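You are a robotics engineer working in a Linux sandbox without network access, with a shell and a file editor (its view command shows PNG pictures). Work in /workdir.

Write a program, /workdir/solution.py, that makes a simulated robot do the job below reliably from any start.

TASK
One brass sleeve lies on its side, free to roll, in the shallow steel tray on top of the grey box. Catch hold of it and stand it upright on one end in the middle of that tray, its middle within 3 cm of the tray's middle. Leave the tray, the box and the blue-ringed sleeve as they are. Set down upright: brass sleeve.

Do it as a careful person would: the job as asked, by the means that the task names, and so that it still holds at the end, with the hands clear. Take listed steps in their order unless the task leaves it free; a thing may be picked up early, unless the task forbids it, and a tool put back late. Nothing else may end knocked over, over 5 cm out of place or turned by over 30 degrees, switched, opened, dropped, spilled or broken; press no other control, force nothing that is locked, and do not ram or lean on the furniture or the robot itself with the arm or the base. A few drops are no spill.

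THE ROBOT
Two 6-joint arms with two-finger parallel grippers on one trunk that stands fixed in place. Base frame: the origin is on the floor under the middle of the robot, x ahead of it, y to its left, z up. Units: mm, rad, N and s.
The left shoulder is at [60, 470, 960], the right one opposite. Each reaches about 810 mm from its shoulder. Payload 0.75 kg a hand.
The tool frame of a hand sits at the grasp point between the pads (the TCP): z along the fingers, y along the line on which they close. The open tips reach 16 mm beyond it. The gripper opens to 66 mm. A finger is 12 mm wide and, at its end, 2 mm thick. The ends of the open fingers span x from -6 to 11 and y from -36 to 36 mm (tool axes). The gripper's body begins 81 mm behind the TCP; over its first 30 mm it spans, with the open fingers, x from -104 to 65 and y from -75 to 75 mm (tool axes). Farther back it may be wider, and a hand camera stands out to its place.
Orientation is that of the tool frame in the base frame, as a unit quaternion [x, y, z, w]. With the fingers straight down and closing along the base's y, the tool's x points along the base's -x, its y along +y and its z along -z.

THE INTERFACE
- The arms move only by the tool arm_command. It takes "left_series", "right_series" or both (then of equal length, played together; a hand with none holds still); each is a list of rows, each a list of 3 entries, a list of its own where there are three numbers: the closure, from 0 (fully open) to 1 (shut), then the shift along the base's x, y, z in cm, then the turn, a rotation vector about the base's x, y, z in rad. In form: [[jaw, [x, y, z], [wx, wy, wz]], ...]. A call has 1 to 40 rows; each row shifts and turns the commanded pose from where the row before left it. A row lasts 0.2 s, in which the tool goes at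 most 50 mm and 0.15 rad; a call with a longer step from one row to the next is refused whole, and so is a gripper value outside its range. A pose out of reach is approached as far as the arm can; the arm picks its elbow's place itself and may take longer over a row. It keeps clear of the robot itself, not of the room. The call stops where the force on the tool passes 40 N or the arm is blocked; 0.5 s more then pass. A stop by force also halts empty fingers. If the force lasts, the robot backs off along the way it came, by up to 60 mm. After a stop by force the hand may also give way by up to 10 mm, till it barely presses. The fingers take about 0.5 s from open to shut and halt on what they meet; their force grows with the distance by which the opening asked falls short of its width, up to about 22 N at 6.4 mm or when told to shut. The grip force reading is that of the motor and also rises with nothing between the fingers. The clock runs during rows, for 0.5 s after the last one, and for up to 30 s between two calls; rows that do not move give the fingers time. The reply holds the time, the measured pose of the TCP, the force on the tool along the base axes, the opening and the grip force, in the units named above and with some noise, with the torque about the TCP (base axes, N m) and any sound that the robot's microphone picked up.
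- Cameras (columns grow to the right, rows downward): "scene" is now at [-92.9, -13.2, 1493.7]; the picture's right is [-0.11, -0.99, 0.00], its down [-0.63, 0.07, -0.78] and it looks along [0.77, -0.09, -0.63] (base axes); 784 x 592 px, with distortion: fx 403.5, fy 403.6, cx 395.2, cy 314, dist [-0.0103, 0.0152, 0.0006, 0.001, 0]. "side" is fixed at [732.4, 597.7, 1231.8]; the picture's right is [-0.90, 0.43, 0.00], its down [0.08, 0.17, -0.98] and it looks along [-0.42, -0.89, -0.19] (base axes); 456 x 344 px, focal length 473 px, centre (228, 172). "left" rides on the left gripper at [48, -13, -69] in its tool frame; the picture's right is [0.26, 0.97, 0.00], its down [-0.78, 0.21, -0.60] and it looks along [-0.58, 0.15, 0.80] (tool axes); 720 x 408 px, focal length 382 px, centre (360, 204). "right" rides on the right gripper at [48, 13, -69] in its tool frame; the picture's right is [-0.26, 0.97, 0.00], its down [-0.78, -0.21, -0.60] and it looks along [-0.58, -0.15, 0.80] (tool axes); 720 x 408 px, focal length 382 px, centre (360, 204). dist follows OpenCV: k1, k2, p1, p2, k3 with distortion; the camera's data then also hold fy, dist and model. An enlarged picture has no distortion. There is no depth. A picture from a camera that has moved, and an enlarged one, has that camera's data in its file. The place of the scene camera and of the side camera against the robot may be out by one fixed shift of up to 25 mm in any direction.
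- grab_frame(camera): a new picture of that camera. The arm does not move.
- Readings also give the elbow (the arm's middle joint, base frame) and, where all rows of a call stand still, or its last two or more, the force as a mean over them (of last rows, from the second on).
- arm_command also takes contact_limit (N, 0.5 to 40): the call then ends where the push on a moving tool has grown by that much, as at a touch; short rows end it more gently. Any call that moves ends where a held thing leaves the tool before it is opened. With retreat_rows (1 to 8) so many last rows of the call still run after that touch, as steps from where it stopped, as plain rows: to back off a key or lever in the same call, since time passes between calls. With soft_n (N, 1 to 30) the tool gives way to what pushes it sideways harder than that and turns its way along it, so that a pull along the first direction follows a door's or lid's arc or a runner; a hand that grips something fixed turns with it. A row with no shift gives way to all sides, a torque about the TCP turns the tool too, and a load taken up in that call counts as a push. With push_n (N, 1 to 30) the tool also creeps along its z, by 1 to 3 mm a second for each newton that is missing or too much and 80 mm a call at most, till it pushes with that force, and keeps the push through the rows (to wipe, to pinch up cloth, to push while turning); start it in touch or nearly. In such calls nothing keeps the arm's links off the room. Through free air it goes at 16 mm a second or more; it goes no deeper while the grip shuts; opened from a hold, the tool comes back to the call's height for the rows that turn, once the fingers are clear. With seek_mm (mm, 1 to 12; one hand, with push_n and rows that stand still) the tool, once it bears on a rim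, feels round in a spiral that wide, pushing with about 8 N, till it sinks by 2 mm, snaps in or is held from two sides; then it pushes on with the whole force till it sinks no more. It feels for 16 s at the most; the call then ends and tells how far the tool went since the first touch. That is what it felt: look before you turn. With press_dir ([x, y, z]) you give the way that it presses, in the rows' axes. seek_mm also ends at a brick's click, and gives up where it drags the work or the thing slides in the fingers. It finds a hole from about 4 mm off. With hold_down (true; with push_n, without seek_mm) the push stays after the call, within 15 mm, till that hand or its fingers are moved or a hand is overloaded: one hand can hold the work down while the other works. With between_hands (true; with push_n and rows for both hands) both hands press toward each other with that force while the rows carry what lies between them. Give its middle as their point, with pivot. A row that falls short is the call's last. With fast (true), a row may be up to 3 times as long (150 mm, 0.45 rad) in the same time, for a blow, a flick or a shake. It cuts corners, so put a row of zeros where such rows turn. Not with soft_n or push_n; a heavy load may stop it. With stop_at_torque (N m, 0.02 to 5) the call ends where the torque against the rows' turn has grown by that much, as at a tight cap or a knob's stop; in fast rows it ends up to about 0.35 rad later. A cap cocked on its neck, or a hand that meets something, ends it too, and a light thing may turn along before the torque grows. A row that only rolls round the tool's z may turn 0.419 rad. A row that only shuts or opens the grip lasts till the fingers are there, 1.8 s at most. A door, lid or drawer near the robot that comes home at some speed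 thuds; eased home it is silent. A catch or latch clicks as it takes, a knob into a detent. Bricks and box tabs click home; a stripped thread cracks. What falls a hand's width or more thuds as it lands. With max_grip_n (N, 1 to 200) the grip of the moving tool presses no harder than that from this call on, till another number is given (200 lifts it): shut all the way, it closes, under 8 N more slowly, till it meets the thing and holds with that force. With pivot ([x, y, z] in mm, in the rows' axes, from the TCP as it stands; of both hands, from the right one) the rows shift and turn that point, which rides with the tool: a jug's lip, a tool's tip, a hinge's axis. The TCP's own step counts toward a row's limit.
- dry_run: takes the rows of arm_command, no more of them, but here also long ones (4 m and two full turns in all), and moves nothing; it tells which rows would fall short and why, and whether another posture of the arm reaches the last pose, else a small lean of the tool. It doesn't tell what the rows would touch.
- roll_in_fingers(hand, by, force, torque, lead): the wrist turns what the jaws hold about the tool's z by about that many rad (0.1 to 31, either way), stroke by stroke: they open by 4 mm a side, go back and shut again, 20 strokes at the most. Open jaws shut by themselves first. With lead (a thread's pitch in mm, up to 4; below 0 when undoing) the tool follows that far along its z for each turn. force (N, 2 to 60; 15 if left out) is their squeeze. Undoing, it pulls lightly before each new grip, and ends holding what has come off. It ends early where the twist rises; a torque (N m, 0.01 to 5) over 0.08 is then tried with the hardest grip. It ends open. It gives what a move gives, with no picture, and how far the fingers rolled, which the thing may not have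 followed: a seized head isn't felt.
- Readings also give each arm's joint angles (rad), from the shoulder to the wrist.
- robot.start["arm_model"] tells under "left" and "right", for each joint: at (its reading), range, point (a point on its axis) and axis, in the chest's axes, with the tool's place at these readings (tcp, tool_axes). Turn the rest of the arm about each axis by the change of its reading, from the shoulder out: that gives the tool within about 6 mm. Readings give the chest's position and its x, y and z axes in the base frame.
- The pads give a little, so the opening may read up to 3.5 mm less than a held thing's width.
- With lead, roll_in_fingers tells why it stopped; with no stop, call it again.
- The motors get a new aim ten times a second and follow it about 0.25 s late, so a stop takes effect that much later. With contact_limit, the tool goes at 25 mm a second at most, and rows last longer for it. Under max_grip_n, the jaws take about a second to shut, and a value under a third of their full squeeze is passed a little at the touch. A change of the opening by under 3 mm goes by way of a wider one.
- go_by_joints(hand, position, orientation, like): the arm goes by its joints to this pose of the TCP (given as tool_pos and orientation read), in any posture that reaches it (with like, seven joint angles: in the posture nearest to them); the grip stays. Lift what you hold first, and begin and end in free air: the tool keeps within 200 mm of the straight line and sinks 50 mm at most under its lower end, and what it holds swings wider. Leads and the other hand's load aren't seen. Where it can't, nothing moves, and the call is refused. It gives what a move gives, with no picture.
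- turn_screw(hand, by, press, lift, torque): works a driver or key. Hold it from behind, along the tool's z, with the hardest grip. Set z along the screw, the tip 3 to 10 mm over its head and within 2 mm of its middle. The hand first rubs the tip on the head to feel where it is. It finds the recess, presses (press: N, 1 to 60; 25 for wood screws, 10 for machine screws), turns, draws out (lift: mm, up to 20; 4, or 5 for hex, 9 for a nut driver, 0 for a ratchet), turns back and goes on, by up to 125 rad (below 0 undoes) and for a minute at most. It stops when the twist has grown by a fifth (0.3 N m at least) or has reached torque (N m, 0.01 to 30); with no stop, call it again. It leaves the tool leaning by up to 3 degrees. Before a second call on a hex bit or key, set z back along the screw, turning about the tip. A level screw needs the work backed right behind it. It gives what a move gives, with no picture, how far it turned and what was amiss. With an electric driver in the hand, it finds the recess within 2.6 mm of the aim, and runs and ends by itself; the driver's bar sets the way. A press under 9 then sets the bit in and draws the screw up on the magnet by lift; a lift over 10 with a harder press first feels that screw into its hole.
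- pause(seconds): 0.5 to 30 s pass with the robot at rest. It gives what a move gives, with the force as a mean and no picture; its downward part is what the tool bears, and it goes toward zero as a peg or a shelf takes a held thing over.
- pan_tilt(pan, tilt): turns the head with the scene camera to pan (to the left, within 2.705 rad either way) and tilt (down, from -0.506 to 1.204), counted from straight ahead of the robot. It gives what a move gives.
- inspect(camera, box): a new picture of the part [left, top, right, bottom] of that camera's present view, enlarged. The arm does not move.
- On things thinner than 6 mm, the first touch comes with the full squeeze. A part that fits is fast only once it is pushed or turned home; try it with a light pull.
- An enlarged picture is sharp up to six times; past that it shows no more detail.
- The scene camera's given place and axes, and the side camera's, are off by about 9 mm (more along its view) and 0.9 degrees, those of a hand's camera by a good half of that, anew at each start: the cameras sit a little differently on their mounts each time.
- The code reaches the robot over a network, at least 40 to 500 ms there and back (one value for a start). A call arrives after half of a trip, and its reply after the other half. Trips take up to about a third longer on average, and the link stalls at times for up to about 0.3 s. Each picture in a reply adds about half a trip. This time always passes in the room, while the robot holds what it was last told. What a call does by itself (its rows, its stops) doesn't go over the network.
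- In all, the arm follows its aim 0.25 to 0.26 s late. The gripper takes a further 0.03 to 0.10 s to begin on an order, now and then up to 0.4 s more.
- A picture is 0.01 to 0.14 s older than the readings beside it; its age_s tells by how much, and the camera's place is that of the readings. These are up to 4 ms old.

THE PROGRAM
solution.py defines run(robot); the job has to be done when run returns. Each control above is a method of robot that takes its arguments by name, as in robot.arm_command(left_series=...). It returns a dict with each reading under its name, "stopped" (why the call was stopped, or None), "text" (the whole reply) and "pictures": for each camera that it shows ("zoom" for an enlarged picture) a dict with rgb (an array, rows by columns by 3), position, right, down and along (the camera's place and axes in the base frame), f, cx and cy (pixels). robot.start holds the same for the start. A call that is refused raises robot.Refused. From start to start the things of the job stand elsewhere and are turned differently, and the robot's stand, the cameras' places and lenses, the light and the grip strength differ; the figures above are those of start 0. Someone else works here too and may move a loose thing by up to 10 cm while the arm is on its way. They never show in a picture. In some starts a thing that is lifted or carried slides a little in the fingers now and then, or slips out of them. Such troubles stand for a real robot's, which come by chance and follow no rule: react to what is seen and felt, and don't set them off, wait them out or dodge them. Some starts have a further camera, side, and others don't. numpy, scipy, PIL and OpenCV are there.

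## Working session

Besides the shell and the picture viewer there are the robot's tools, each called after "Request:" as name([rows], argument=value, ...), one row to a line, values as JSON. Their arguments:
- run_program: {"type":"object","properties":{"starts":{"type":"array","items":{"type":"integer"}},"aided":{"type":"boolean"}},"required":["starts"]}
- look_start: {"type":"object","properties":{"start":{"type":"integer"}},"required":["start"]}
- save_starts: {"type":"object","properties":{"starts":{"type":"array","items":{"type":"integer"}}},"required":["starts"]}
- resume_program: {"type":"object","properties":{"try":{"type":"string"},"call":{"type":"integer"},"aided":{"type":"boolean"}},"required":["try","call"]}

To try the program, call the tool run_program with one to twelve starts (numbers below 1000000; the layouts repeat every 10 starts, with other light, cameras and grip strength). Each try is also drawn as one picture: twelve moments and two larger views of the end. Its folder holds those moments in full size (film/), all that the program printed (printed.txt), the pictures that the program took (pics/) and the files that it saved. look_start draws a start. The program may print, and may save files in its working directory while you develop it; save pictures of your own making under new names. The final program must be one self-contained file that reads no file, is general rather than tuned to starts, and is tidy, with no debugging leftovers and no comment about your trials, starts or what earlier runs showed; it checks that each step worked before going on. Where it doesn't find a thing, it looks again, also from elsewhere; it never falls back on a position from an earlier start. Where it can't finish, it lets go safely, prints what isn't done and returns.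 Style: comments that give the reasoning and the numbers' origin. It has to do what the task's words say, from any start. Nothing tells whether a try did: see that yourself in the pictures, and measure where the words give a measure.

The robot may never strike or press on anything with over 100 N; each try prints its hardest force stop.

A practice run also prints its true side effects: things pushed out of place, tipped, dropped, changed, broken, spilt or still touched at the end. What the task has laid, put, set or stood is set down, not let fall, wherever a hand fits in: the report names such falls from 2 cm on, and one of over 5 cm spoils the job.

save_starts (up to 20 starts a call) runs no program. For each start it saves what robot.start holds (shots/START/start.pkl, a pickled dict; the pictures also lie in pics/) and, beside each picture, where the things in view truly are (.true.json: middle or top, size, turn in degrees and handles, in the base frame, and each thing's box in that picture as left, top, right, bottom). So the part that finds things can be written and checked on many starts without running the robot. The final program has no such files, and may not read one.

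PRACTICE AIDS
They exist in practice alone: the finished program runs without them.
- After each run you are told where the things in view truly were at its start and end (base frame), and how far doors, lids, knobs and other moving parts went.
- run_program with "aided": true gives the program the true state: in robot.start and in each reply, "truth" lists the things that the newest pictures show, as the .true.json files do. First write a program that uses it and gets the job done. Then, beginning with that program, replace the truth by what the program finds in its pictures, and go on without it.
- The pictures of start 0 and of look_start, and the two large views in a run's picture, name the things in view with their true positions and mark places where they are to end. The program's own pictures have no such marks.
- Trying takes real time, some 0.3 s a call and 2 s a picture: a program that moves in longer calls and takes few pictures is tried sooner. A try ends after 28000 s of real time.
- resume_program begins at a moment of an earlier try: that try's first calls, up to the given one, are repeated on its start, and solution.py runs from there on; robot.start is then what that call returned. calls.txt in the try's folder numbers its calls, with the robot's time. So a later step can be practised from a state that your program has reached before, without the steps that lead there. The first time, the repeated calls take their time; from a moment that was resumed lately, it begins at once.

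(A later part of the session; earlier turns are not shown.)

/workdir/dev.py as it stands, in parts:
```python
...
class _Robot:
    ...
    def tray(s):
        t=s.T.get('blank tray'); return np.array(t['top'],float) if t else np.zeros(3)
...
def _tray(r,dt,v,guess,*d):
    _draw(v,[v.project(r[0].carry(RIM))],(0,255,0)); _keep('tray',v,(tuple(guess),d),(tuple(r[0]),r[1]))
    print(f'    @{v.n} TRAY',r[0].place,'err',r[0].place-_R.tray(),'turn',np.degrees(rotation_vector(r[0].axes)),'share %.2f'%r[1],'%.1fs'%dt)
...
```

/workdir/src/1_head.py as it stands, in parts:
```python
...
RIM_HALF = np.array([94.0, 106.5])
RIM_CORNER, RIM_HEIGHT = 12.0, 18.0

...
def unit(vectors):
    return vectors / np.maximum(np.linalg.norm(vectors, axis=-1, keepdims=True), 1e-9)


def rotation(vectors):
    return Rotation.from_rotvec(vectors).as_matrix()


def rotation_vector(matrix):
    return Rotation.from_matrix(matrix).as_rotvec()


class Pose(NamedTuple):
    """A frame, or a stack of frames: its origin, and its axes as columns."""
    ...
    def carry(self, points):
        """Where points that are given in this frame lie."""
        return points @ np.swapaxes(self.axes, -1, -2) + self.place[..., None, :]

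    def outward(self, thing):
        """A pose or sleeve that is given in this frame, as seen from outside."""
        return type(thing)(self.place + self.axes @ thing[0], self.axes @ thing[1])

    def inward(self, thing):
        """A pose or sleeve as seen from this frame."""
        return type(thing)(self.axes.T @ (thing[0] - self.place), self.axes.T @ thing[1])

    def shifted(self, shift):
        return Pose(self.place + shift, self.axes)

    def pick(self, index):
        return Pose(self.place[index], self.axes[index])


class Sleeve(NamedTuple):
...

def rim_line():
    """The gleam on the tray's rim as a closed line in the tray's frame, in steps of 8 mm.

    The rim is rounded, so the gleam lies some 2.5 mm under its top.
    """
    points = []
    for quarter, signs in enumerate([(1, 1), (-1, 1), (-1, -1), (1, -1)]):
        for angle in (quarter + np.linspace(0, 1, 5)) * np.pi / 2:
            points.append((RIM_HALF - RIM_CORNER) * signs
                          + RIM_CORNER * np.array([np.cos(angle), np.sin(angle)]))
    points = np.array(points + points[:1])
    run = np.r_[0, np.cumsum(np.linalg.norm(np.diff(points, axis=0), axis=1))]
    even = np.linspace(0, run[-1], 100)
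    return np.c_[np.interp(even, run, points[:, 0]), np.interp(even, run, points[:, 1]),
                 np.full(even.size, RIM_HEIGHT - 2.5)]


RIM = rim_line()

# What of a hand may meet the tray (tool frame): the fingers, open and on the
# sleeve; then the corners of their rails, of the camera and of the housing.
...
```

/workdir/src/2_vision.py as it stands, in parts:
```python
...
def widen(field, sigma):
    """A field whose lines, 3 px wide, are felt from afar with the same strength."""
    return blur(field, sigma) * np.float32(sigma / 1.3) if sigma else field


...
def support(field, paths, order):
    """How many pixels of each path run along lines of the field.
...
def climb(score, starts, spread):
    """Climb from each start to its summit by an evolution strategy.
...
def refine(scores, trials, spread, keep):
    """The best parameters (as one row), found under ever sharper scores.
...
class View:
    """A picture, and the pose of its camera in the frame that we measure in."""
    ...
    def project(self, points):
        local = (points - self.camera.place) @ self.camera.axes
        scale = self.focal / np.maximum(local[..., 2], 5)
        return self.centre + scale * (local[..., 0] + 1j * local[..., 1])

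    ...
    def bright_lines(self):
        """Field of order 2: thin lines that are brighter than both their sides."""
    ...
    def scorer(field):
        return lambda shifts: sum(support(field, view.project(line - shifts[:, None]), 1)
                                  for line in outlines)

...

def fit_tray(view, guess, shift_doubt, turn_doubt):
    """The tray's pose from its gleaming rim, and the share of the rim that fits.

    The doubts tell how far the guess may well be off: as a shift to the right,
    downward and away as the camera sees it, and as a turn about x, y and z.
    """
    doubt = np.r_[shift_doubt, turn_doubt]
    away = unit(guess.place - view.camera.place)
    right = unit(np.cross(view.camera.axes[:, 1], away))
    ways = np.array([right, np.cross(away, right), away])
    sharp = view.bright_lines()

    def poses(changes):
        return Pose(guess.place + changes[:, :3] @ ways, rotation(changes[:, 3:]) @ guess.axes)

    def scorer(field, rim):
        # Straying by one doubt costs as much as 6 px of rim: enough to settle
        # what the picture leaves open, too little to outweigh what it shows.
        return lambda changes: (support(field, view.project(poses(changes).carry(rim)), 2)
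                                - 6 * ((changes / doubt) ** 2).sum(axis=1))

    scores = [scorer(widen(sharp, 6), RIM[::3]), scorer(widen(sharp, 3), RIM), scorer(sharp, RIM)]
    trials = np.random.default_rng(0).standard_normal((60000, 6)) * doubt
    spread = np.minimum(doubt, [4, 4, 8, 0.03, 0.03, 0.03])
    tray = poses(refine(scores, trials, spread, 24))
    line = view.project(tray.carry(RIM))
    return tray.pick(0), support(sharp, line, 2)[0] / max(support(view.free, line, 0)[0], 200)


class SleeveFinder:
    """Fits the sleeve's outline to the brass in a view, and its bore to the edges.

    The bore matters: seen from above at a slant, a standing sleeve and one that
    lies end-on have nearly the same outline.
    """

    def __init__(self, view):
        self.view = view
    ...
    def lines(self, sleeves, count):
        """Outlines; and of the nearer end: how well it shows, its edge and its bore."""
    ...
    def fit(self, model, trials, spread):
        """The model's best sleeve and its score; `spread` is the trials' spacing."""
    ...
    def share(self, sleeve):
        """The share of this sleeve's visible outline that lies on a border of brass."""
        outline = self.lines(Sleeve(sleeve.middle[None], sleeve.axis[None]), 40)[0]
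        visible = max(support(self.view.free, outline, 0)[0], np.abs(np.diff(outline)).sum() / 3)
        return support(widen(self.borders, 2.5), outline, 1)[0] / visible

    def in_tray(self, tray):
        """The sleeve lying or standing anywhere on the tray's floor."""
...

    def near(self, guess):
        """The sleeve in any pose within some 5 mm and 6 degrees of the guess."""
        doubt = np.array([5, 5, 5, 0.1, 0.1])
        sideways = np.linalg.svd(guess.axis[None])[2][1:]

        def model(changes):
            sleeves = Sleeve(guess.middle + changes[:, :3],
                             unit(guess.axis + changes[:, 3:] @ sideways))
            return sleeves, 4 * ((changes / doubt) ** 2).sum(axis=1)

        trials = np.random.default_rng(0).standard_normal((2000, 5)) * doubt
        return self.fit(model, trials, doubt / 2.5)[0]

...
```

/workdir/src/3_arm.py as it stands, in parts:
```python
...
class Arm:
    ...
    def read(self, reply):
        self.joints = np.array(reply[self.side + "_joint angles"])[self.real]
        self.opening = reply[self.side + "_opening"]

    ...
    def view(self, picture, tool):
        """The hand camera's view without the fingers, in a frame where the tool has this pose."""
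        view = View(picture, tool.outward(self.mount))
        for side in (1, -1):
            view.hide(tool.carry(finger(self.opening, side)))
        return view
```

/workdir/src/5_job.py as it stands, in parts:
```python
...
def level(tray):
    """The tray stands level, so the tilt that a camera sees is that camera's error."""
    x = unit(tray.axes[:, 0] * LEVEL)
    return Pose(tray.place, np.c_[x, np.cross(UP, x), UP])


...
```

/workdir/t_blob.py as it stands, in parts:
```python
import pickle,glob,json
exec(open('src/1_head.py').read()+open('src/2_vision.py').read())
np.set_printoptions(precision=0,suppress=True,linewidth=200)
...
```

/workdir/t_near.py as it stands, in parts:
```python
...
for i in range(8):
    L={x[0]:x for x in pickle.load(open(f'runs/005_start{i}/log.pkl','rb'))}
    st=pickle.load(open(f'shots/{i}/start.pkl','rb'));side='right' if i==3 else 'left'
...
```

View /workdir/pics/m14.png

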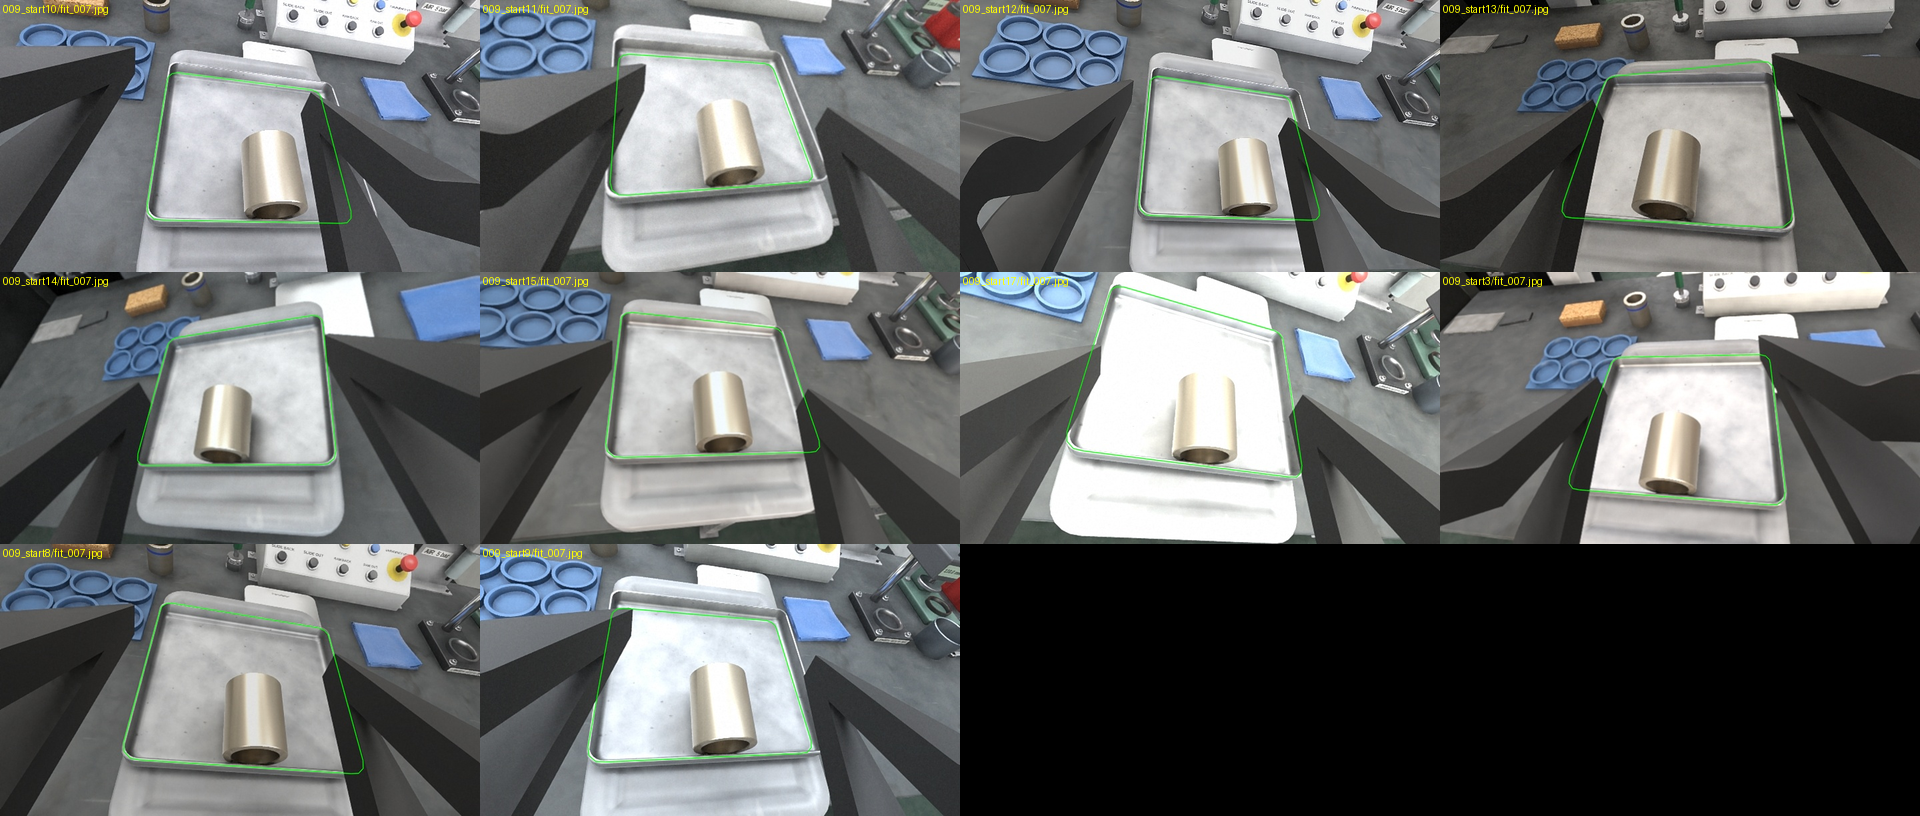

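```bash
cd /workdir && cat > lib.py <<'EOF'
import pickle,glob,time,sys
exec('\n'.join(open(f).read() for f in sorted(glob.glob('/workdir/src/*.py'))))
np.set_printoptions(precision=1,suppress=True,linewidth=200)
def draw(im,paths,col):
    for p in paths: cv2.polylines(im,[(np.c_[p.real,p.imag]*8).round().astype(np.int32)],False,col,1,cv2.LINE_AA,3)
def drawsl(im,F,s):
    o,e,a,b=F.lines(Sleeve(s.middle[None],s.axis[None]),30); draw(im,[o[0]]+([a[0],b[0]] if e[0] else []),(255,0,0))
gr=lambda a:np.repeat(np.clip(a*255,0,255).astype(np.uint8)[...,None],3,2)
def entries(pattern,kind,where=''):
    for d in sorted(glob.glob('/workdir/runs/'+pattern)):
        try: L=pickle.load(open(d+'/log.pkl','rb'))
        except FileNotFoundError: continue
        for e in L:
            if e['kind']==kind and where in e['where']:
                v=View(e['picture'],Pose(*e['camera']));v.free=e['free'].astype(np.float32);e['name']=d.split('/')[-1]+'@%d'%e['n'];yield e,v
EOF
cat > t_tray.py <<'EOF'
exec(open('lib.py').read())
rows=[]
for e,v in entries('009_start1[01]','tray','look_over'):
    rows.append(np.hstack([cv2.resize(x[50:360,170:560],None,fx=2.2,fy=2.2,interpolation=cv2.INTER_CUBIC) for x in(e['picture']['rgb'],gr(abs(v.bright_lines())))]))
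cv2.imwrite('pics/m15.png',np.vstack(rows)[...,::-1])
EOF
python t_tray.py
```

```text
(no output)
```

View /workdir/pics/m15.png

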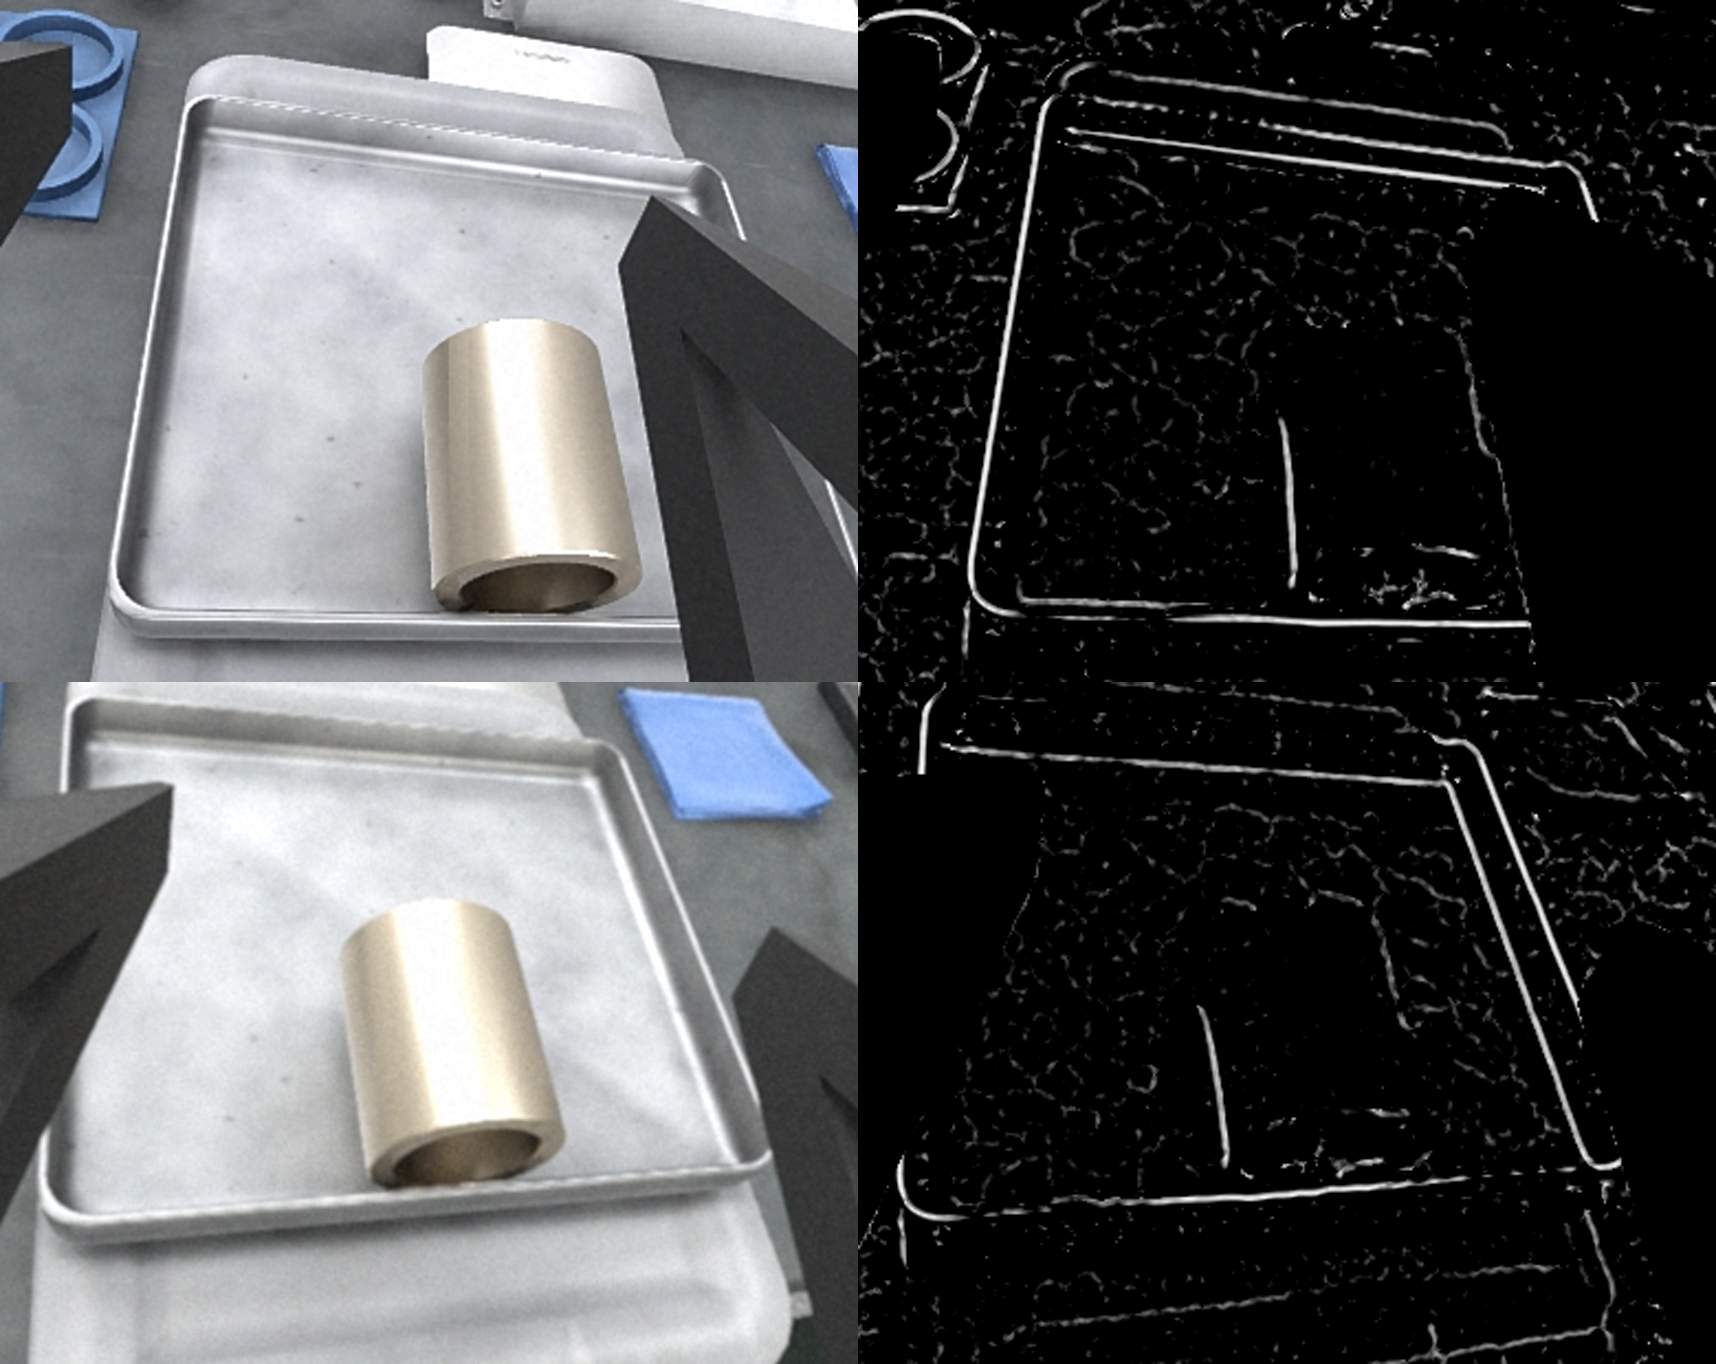

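```bash
cd /workdir && python - <<'EOF'
s=open('src/1_head.py').read()
a=s.index("def rim_line():");b=s.index("# What of a hand")
s=s[:a]+'''def rounded_rectangle(half, corner, height):
    """A closed line of 99 even steps around the tray's middle."""
    points = []
    for quarter, signs in enumerate([(1, 1), (-1, 1), (-1, -1), (1, -1)]):
        for angle in (quarter + np.linspace(0, 1, 5)) * np.pi / 2:
            points.append((half - corner) * signs + corner * np.array([np.cos(angle), np.sin(angle)]))
    points = np.array(points + points[:1])
    run = np.r_[0, np.cumsum(np.linalg.norm(np.diff(points, axis=0), axis=1))]
    even = np.linspace(0, run[-1], 100)
    return np.c_[np.interp(even, run, points[:, 0]), np.interp(even, run, points[:, 1]),
                 np.full(even.size, height)]


# The tray gleams where its steel bends: along the rim, and along the foot of its walls.
GLEAMS = (rounded_rectangle(RIM_HALF, 12, RIM_HEIGHT - 1.5), rounded_rectangle(RIM_HALF - 3, 6, 1.5))

'''+s[b:]
s=s.replace("RIM_CORNER, RIM_HEIGHT = 12.0, 18.0","RIM_HEIGHT = 18.0")
open('src/1_head.py','w').write(s)
s=open('src/2_vision.py').read()
a=s.index("    def scorer(field, rim):");b=s.index("    trials = np.random.default_rng(0).standard_normal((60000")
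s=s[:a]+'''    def scorer(field, stride):
        def score(changes):
            trays = poses(changes)
            lines = [view.project(trays.carry(gleam[::stride])) for gleam in GLEAMS]
            # Straying by one doubt costs as much as 6 px of line: enough to settle
            # what the picture leaves open, too little to outweigh what it shows.
            penalty = 6 * ((changes / doubt) ** 2).sum(axis=1)
            return support(field, lines[0], 2) + 0.7 * support(field, lines[1], 2) - penalty
        return score

    scores = [scorer(widen(sharp, 5), 3), scorer(widen(sharp, 2.5), 1), scorer(sharp, 1)]
'''+s[b:]
s=s.replace("line = view.project(tray.carry(RIM))","line = view.project(tray.carry(GLEAMS[0]))")
open('src/2_vision.py','w').write(s)
s=open('dev.py').read()
s=s.replace("[v.project(r[0].carry(RIM))]","[v.project(r[0].carry(g)) for g in GLEAMS]")
open('dev.py','w').write(s)
EOF
cat > t_tray.py <<'EOF'
exec(open('lib.py').read())
ims=[]
for e,v in entries(sys.argv[1],'tray',sys.argv[2]):
    g,d=e['arg'];t0=time.time();tray,q=fit_tray(v,Pose(*g),*d);dt=time.time()-t0
    T=np.array(e['truth']['blank tray']['top']);S=np.array(e['truth']['brass sleeve']['centre'])
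    F=SleeveFinder(v);s=F.in_tray(tray);n=F.near(s)
    E=tray.axes.T;c=v.camera.place
    print(e['name'],'err',c+E@(tray.place-c)-T,'turn',np.degrees(rotation_vector(tray.axes)),'q %.2f'%q,'rel',tray.inward(s).middle-(S-T),tray.inward(n).middle-(S-T),tray.inward(n).axis*57,'%.2f %.2f'%(F.share(s),F.share(n)),'%.1fs'%dt)
    im=e['picture']['rgb'].copy();draw(im,[v.project(tray.carry(x)) for x in GLEAMS],(0,255,0));drawsl(im,F,s);ims.append(im[:408,150:600])
ims+=[ims[0]*0]*(-len(ims)%4)
cv2.imwrite('pics/m15.png',np.vstack([np.hstack(ims[k:k+4]) for k in range(0,len(ims),4)])[...,::-1])
EOF
python t_tray.py '009*' survey; python t_tray.py '00[89]*' look_over
```

```text
009_start10@5 err [ 15.9   1.4 -27.2] turn [ 1.  -0.1  0.8] q 0.55 rel [ 0.7 -0.1 -0.3] [-0.2 -0.1  0.4] [57.   0.1  0.2] 0.50 0.50 1.1s
009_start11@5 err [ -5.9  -6.7 -14.7] turn [-0.1  0.4 -0.5] q 0.54 rel [-1.  -0.1 -0.3] [-0.5 -0.1 -0.8] [57.  -0.1  0. ] 0.53 0.53 1.1s
009_start12@5 err [  2.    7.4 -13.7] turn [ 1.2 -0.7  0.5] q 0.48 rel [ 0.  -0.1 -0.3] [ 0.5 -0.1 -0.7] [57.  -0.1 -0.4] 0.43 0.43 1.3s
009_start13@5 err [ 15.7  -3.4 -19.6] turn [1.  0.2 0.2] q 0.47 rel [-0.2  0.  -0.3] [ 0.2  0.  -0.6] [57.   0.2 -0.5] 0.43 0.44 1.3s
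009_start14@5 err [-8.7 -7.3  5.1] turn [ 0.3 -0.2 -0.3] q 0.61 rel [ 0.   0.2 -0.3] [-0.1  0.2 -0.3] [57.  -0.2  0.3] 0.46 0.46 1.2s
009_start15@5 err [-19.3  -4.2  -0.9] turn [ 0.2  0.  -0.6] q 0.66 rel [ 0.4  0.2 -0.3] [-0.   0.2  0. ] [57.  -0.3  0.2] 0.59 0.59 1.1s
009_start17@5 err [  2.6  -8.  -18.8] turn [ 0.4  0.3 -0. ] q 0.63 rel [-0.4  0.1 -0.3] [ 0.1  0.2 -0.8] [57.  -0.2  0. ] 0.44 0.44 1.2s
009_start3@5 err [  9.5  -1.1 -13.5] turn [ 0.5 -0.6  0.6] q 0.71 rel [ 1.2 -0.1 -0.3] [ 1.8 -0.2 -0.7] [57.   0.3 -0.4] 0.53 0.53 1.0s
009_start8@5 err [ 12.7 -11.4 -19.2] turn [0.7 0.2 0.8] q 0.63 rel [ 0.2  0.  -0.3] [-1.1 -0.1  0.6] [57.  -0.2  0.1] 0.52 0.52 0.9s
009_start9@5 err [ 24.5 -15.2  -2.1] turn [-0.1  1.1  0. ] q 0.31 rel [-0.5 -0.  -0.3] [ 0.3  0.  -0.8] [57.  -0.3  1.3] 0.50 0.49 1.2s
008_start0@7 err [ 1.4  6.4 -5.1] turn [-2.1  2.6 -0.1] q 0.61 rel [-0.9 -0.4 -0.3] [ 1.9 -1.4 -3.6] [-57.   -0.4  -1.3] 0.47 0.56 1.1s
008_start3@7 err [ -6.5 -13.5 -40.4] turn [ 5.4 -1.2 -2.6] q 0.47 rel [ 1.   0.3 -0.3] [-2.4 -4.4 15.7] [56.9 -0.9 -3.3] 0.46 0.70 1.1s
008_start3@17 err [ -1.   -0.8 -31.6] turn [ 0.  -0.6  0.6] q 0.44 rel [ 0.6 -5.6 -0.3] [-2.  -9.2 10.7] [57.  -0.2 -1.8] 0.52 0.72 1.5s
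009_start10@7 err [-13.2   5.1 -32.5] turn [-1.1 -2.5 -0.1] q 0.58 rel [  0.6 -11.1  -0.3] [-2.  -3.1 15.1] [56.9  0.6 -3.8] 0.45 0.62 1.6s
009_start11@7 err [ 7.8  7.8 -6.5] turn [-0.6  0.8  0.7] q 0.21 rel [ 1.4 -4.3 -0.3] [-0.1 -3.5  1.4] [56.9  0.9  2.4] 0.61 0.62 1.1s
009_start12@7 err [-10.3  -5.2  -4.6] turn [-0.  -1.6 -1.9] q 0.53 rel [ 0.2 -1.  -0.3] [-0.1 -0.4  0.7] [57.   0.3 -0.1] 0.65 0.64 1.1s
009_start13@7 err [-18.5  -2.3 -17. ] turn [ 3.  -1.8 -5.1] q 0.23 rel [-0.8 -0.3 -0.3] [ 1.1  0.6 -3.1] [56.7  2.1 -5.1] 0.67 0.70 2.1s
009_start14@7 err [ 5.  -7.4 -5.2] turn [-0.8 -1.4  0.7] q 0.38 rel [ 0.7  1.7 -0.3] [ 0.7  2.1 -1.1] [56.9 -0.8  2.3] 0.60 0.61 1.2s
009_start15@7 err [ 2.3  3.1 -1.4] turn [-1.7 -1.3  2.5] q 0.56 rel [ 0.2 -0.2 -0.3] [ 2.2 -1.4 -3.3] [57.   0.6  1.4] 0.64 0.70 1.2s
009_start17@7 err [-2.5 -0.2 -2.8] turn [ 3.9 -5.1 -1.7] q 0.43 rel [ 0.4 -3.4 -0.3] [ 0.5 -3.5 -0.5] [57.   0.7 -0.2] 0.54 0.54 1.3s
009_start3@7 err [ -0.9 -20.4 -23.6] turn [ 5.6  1.4 -2.3] q 0.62 rel [ 0.8  4.6 -0.3] [-0.4  2.9  5.1] [57.  -0.4 -1.1] 0.68 0.71 1.0s
009_start8@7 err [ -5.4  13.6 -24.6] turn [-2.7 -0.9  1.1] q 0.62 rel [ 0.2 -7.8 -0.3] [-1.6 -4.   9.4] [57.   0.7 -2.2] 0.53 0.68 1.2s
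009_start9@7 err [ -8.3 -10.8   4.7] turn [ 4.8 -2.6  2.4] q 0.34 rel [-0.5  1.3 -0.3] [ 1.6 -2.7 -8.1] [57.  -0.7 -2.2] 0.46 0.63 1.2s
```

View /workdir/pics/m15.png

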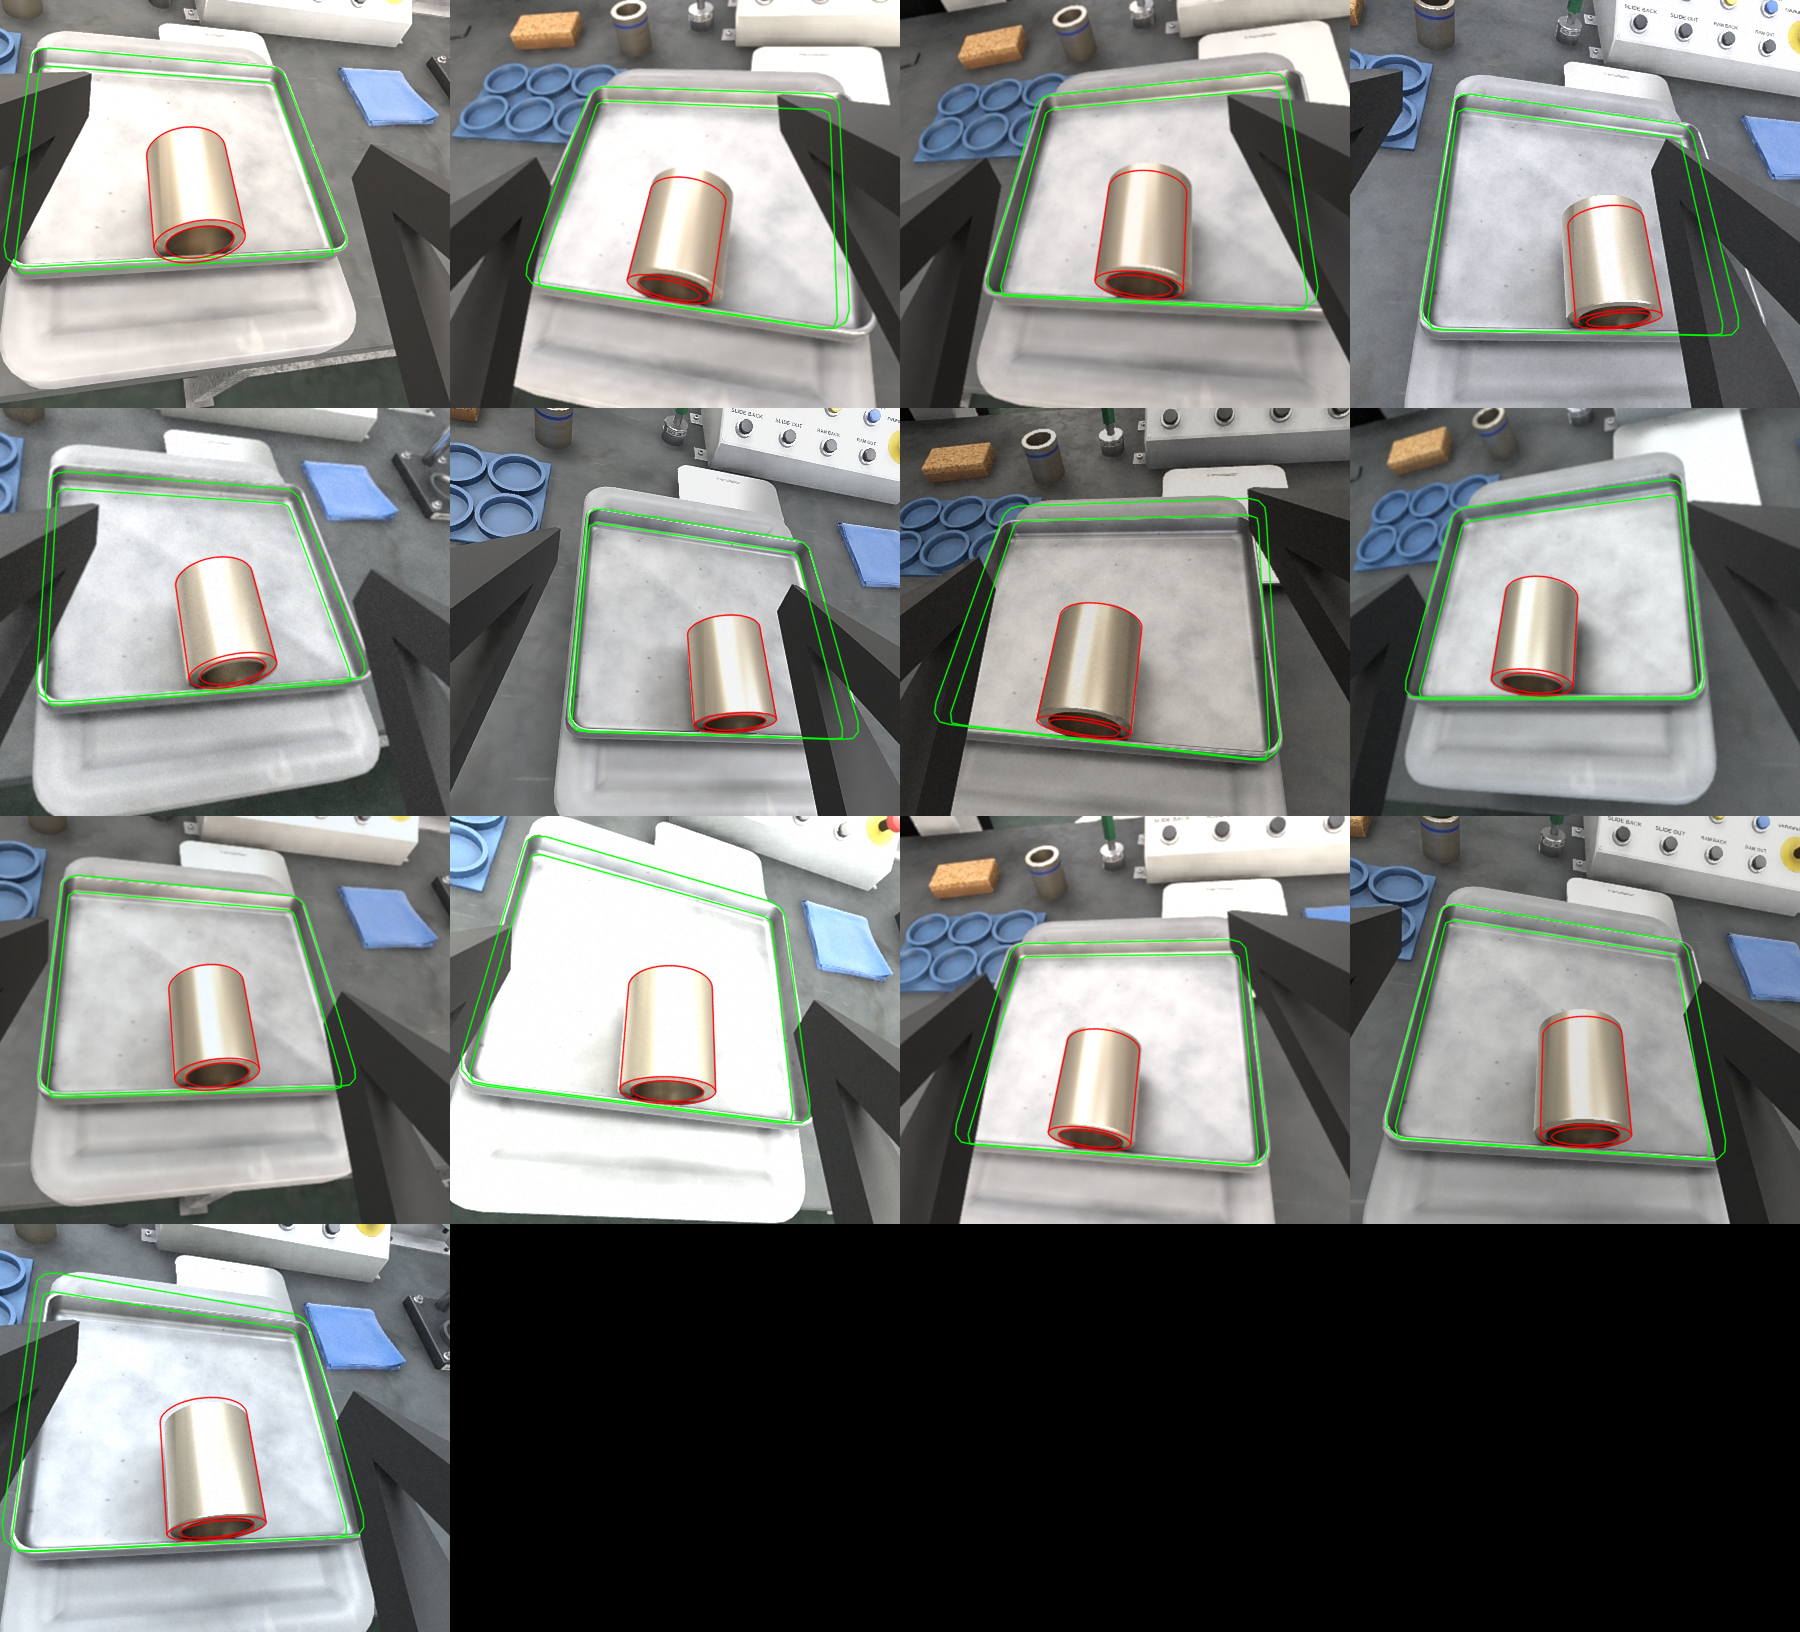

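```bash
cd /workdir && python - <<'EOF'
s=open('src/2_vision.py').read()
a=s.index("def fit_tray(");b=s.index("class SleeveFinder")
s=s[:a]+'''def fit_tray(view, guess, anchor, doubts):
    """The tray's pose from its gleaming lines, and the share of the rim that fits.

    The anchor is the sleeve's middle. The doubts tell how far the guess may well
    be off: by a level shift under the anchor, by the anchor's distance from the
    camera, and by a tilt and a level turn about the anchor.
    """
    doubt = np.repeat(doubts, [2, 1, 2, 1])
    ways = np.array([[1, 0, 0], [0, 1, 0], unit(anchor - view.camera.place)])
    sharp = view.bright_lines()
    # The near wall hides its own foot, so that line is run from one near corner round to the other.
    eye = guess.inward(view.camera).place
    hidden = np.cross(np.diff(FOOT, axis=0), eye - FOOT[:-1])[:, 2] < 0
    order = np.roll(np.arange(hidden.size), -np.argmax(hidden))
    foot = FOOT[order[~hidden[order]]]

    def poses(changes):
        turns = rotation(changes[:, 3:])
        return Pose(anchor + changes[:, :3] @ ways + turns @ (guess.place - anchor), turns @ guess.axes)

    def scorer(field, stride):
        def score(changes):
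            trays = poses(changes)
            on_rim, on_foot = (support(field, view.project(trays.carry(line[::stride])), 2)
                               for line in (RIM, foot))
            # Straying by one doubt costs as much as 6 px of line: enough to settle
            # what the picture leaves open, too little to outweigh what it shows.
            return on_rim + 0.7 * on_foot - 6 * ((changes / doubt) ** 2).sum(axis=1)
        return score

    scores = [scorer(widen(sharp, 4.5), 3), scorer(widen(sharp, 2.2), 1), scorer(sharp, 1)]
    trials = np.random.default_rng(0).standard_normal((60000, 6)) * doubt
    tray = poses(refine(scores, trials, np.minimum(doubt, [3, 3, 8, 0.02, 0.02, 0.02]), 24))
    rim = view.project(tray.carry(RIM))
    return tray.pick(0), support(sharp, rim, 2)[0] / max(support(view.free, rim, 0)[0], 200)


'''+s[b:]
s=s.replace('''    def near(self, guess):
        """The sleeve in any pose within some 5 mm and 6 degrees of the guess."""
        doubt = np.array([5, 5, 5, 0.1, 0.1])''','''    def near(self, guess, distance):
        """The sleeve in any pose within about this distance and 6 degrees of the guess."""
        doubt = np.array([distance] * 3 + [0.1] * 2)''')
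s=s.replace('''standard_normal((2000, 5)) * doubt
        return self.fit(model, trials, doubt / 2.5)[0]''','''standard_normal((8000, 5)) * doubt
        return self.fit(model, trials, [2, 2, 2, 0.04, 0.04])[0]''')
open('src/2_vision.py','w').write(s)
s=open('src/1_head.py').read()
s=s.replace("GLEAMS = (rounded_rectangle(RIM_HALF, 12, RIM_HEIGHT - 1.5), rounded_rectangle(RIM_HALF - 3, 6, 1.5))","RIM = rounded_rectangle(RIM_HALF, 12, RIM_HEIGHT - 1.5)\nFOOT = rounded_rectangle(RIM_HALF - 3, 6, 1.5)")
open('src/1_head.py','w').write(s)
s=open('dev.py').read()
s=s.replace("for g in GLEAMS]","for g in (RIM,FOOT)]")
open('dev.py','w').write(s)
EOF
cat > t_tray2.py <<'EOF'
# rectify the pictures of the tray, anchored on the sleeve, and scan the model's measures
exec(open('lib.py').read())
from scipy.optimize import minimize
res=[];ims=[]
for kind,pat in(('look_over','00[89]*'),('survey','009*')):
  for e,v in entries(pat,'tray',kind):
    g=Pose(*e['arg'][0]) if kind=='look_over' else level(Pose(*e['res'][0]))
    T=np.array(e['truth']['blank tray']['top']);rel=Sleeve(np.array([-55,0,26.7]),np.array([1.,0,0]))
    F=SleeveFinder(v);s=F.near(g.outward(rel),16 if kind=='look_over' else 4)
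    tray,q=fit_tray(v,g.shifted(s.middle-g.outward(rel).middle),s.middle,[8,1,.05,.05] if kind=='look_over' else [8,3,.012,.05])
    # free the model's measures
    sharp=widen(v.bright_lines(),1.5)
    def parts(x):
        t=Pose(tray.place+x[:3],rotation(x[3:6]/100)@tray.axes);t1=Pose(t.place[None],t.axes[None])
        rim=rounded_rectangle(RIM_HALF+x[6:8],12,16.5+x[8]);foot=rounded_rectangle(RIM_HALF-3+x[9:11],6,1.5);foot=np.roll(foot[:-1],-50,0)[:75]
        w=t.inward(s)
        return -(support(sharp,v.project(t1.carry(rim)),2)[0]+support(sharp,v.project(t1.carry(foot)),2)[0])+10*((w.middle-rel.middle)**2).sum()+10*((w.axis[1:]*57)**2).sum()+.3*(x[6:]**2).sum()
    x=climb(lambda X:-np.array([parts(y) for y in X]),np.zeros((1,11)),[1]*11)[0]
    print(e['name'],'turn',np.degrees(rotation_vector(tray.axes)),'q %.2f'%q,'rel',tray.inward(s).middle-rel.middle,tray.inward(s).axis[1:]*57,'%.2f'%F.share(s),'dims',x[6:],x[3:6]*.57)
    if kind=='look_over':
        im=e['picture']['rgb'].copy();draw(im,[v.project(tray.carry(x)) for x in (RIM,FOOT)],(0,255,0));drawsl(im,F,s);ims.append(im[:408,150:600])
ims=ims[1:13]
cv2.imwrite('pics/m15.png',np.vstack([np.hstack(ims[k:k+4]) for k in range(0,len(ims),4)])[...,::-1])
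EOF
python t_tray2.py
```

```text
008_start0@7 turn [-1.7  1.8  0.1] q 0.58 rel [ 0.5  1.5 -0.2] [0.2 0.8] 0.56 dims [-0.1  1.9 -0.7  1.9 -3.5] [ 0.1 -0.2  0.1]
008_start3@7 turn [ 4.8  2.9 -3.1] q 0.52 rel [ 0.9 -2.3  0.9] [-0.1  0.8] 0.70 dims [ 0.1  2.9 -2.5 -1.  -2.5] [ 0.1 -0.2  0.1]
008_start3@17 turn [1.3 2.4 1.2] q 0.56 rel [ 1.4  0.5 -0.2] [-0.8  1.1] 0.72 dims [ 0.2  3.6 -2.4 -0.3 -1. ] [-1.2 -0.3 -0.4]
009_start10@7 turn [-1.7  1.4 -0. ] q 0.53 rel [ 0.6 -1.   0.1] [0.3 0.1] 0.62 dims [-0.4  1.2 -2.6 -0.6  3. ] [ 0.4  0.  -0.1]
009_start11@7 turn [-0.4  1.2  0.6] q 0.21 rel [ 0.3 -3.9  0.4] [0.9 2.7] 0.61 dims [ 1.   1.1  2.3 -4.  -1.6] [ 1.2 -1.3  0.7]
009_start12@7 turn [ 0.1 -1.3 -1.8] q 0.53 rel [ 0.2 -0.3 -0.1] [0.3 0.1] 0.64 dims [-0.1  0.5 -1.1 -0.8  2.9] [ 0.4 -0.2  0.2]
009_start13@7 turn [ 3.8 -2.6 -4.5] q 0.23 rel [ 0.4  1.9 -0.1] [ 1.5 -5.8] 0.70 dims [ 2.2 -0.8  3.7 -0.5  5.9] [-0.4  5.8  2.7]
009_start14@7 turn [-0.7 -1.5  0.9] q 0.38 rel [ 0.6  2.2 -0.1] [-1.   2.2] 0.61 dims [ 0.5  0.9  1.1 -4.9  4.8] [-2.4 -1.2 -0.7]
009_start15@7 turn [-2.3 -1.9  2.3] q 0.56 rel [ 1.5 -2.3 -0.9] [0.8 0.8] 0.70 dims [ 0.5  2.5 -2.   1.  -3.2] [1.1 0.5 0.4]
009_start17@7 turn [ 3.7 -5.  -1.8] q 0.45 rel [ 0.8 -3.7 -0.4] [ 0.8 -0.1] 0.54 dims [ 1.   1.6  0.   1.4 -2.7] [2.1 0.2 0.9]
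009_start3@7 turn [ 5.8  3.  -2.1] q 0.65 rel [ 0.9  1.3 -0.2] [-0.2  0.5] 0.70 dims [ 0.5  1.5 -1.5 -0.1 -3.7] [-0.4  0.1 -0.2]
009_start8@7 turn [-2.6  1.7  1.2] q 0.67 rel [ 0.7 -1.5 -0. ] [0.4 0.3] 0.68 dims [ 0.3  1.4 -0.8  0.8 -3. ] [0.7 0.3 0.2]
009_start9@7 turn [ 0.7 -0.4  1.6] q 0.49 rel [ 0.2 -0.9 -0.4] [ 0.1 -0.2] 0.63 dims [ 0.6  0.1  2.1 -4.6 -2.8] [0.5 0.8 0.2]
009_start10@5 turn [0.9 0.  0.7] q 0.55 rel [-0.4 -0.1  0.7] [0.1 0.2] 0.50 dims [ 1.3 -0.4  0.9 -1.4 -3.1] [0.1 0.6 0.2]
009_start11@5 turn [-0.1  0.4 -0.5] q 0.54 rel [-0.5 -0.2 -0.4] [-0.1  0. ] 0.54 dims [ 1.6 -0.3  2.2 -2.3 -3.4] [0.1 0.8 0.1]
009_start12@5 turn [ 1.2 -0.7  0.5] q 0.48 rel [ 0.1 -0.  -0.1] [-0.1 -0.4] 0.43 dims [-0.  -0.  -0.1  1.6 -0.5] [ 0.3  0.1 -0. ]
009_start13@5 turn [ 0.3 -0.2  0.3] q 0.38 rel [-0.8 -0.1  0.7] [ 0.  -0.9] 0.44 dims [-0.5  0.1 -0.4  0.8  5.2] [ 0.4  0.3 -0.1]
009_start14@5 turn [ 0.3 -0.2 -0.3] q 0.61 rel [-0.4  0.2  0.3] [-0.2  0.3] 0.46 dims [ 1.  -0.2  1.  -2.2 -1.5] [-0.1  0.5  0. ]
009_start15@5 turn [ 0.2  0.  -0.6] q 0.66 rel [-0.1  0.2  0.3] [-0.3  0.2] 0.59 dims [ 0.9 -0.2  0.4 -2.8 -0.5] [-0.1  0.4  0. ]
009_start17@5 turn [ 0.4  0.3 -0. ] q 0.63 rel [-0.1  0.2 -0.3] [-0.2  0. ] 0.44 dims [-0.8  0.2 -0.4  0.6  4. ] [-0.3 -0.4 -0.1]
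009_start3@5 turn [ 0.5 -0.6  0.5] q 0.71 rel [ 0.9 -0.1  0.3] [ 0.2 -0.5] 0.53 dims [ 0.  -0.  -1.3  2.5  4.3] [ 0.1 -0.   0.1]
009_start8@5 turn [0.7 0.2 0.8] q 0.63 rel [-0.9 -0.1  0.7] [-0.2  0.2] 0.52 dims [ 0.9 -0.2  0.7 -2.5 -1.1] [-0.   0.5  0. ]
009_start9@5 turn [-0.1  1.1  0. ] q 0.32 rel [ 0.2  0.  -0.5] [-0.3  1.4] 0.49 dims [ 1.4 -0.2  1.6 -2.  -2.2] [-0.2 -0.7 -0.1]
```

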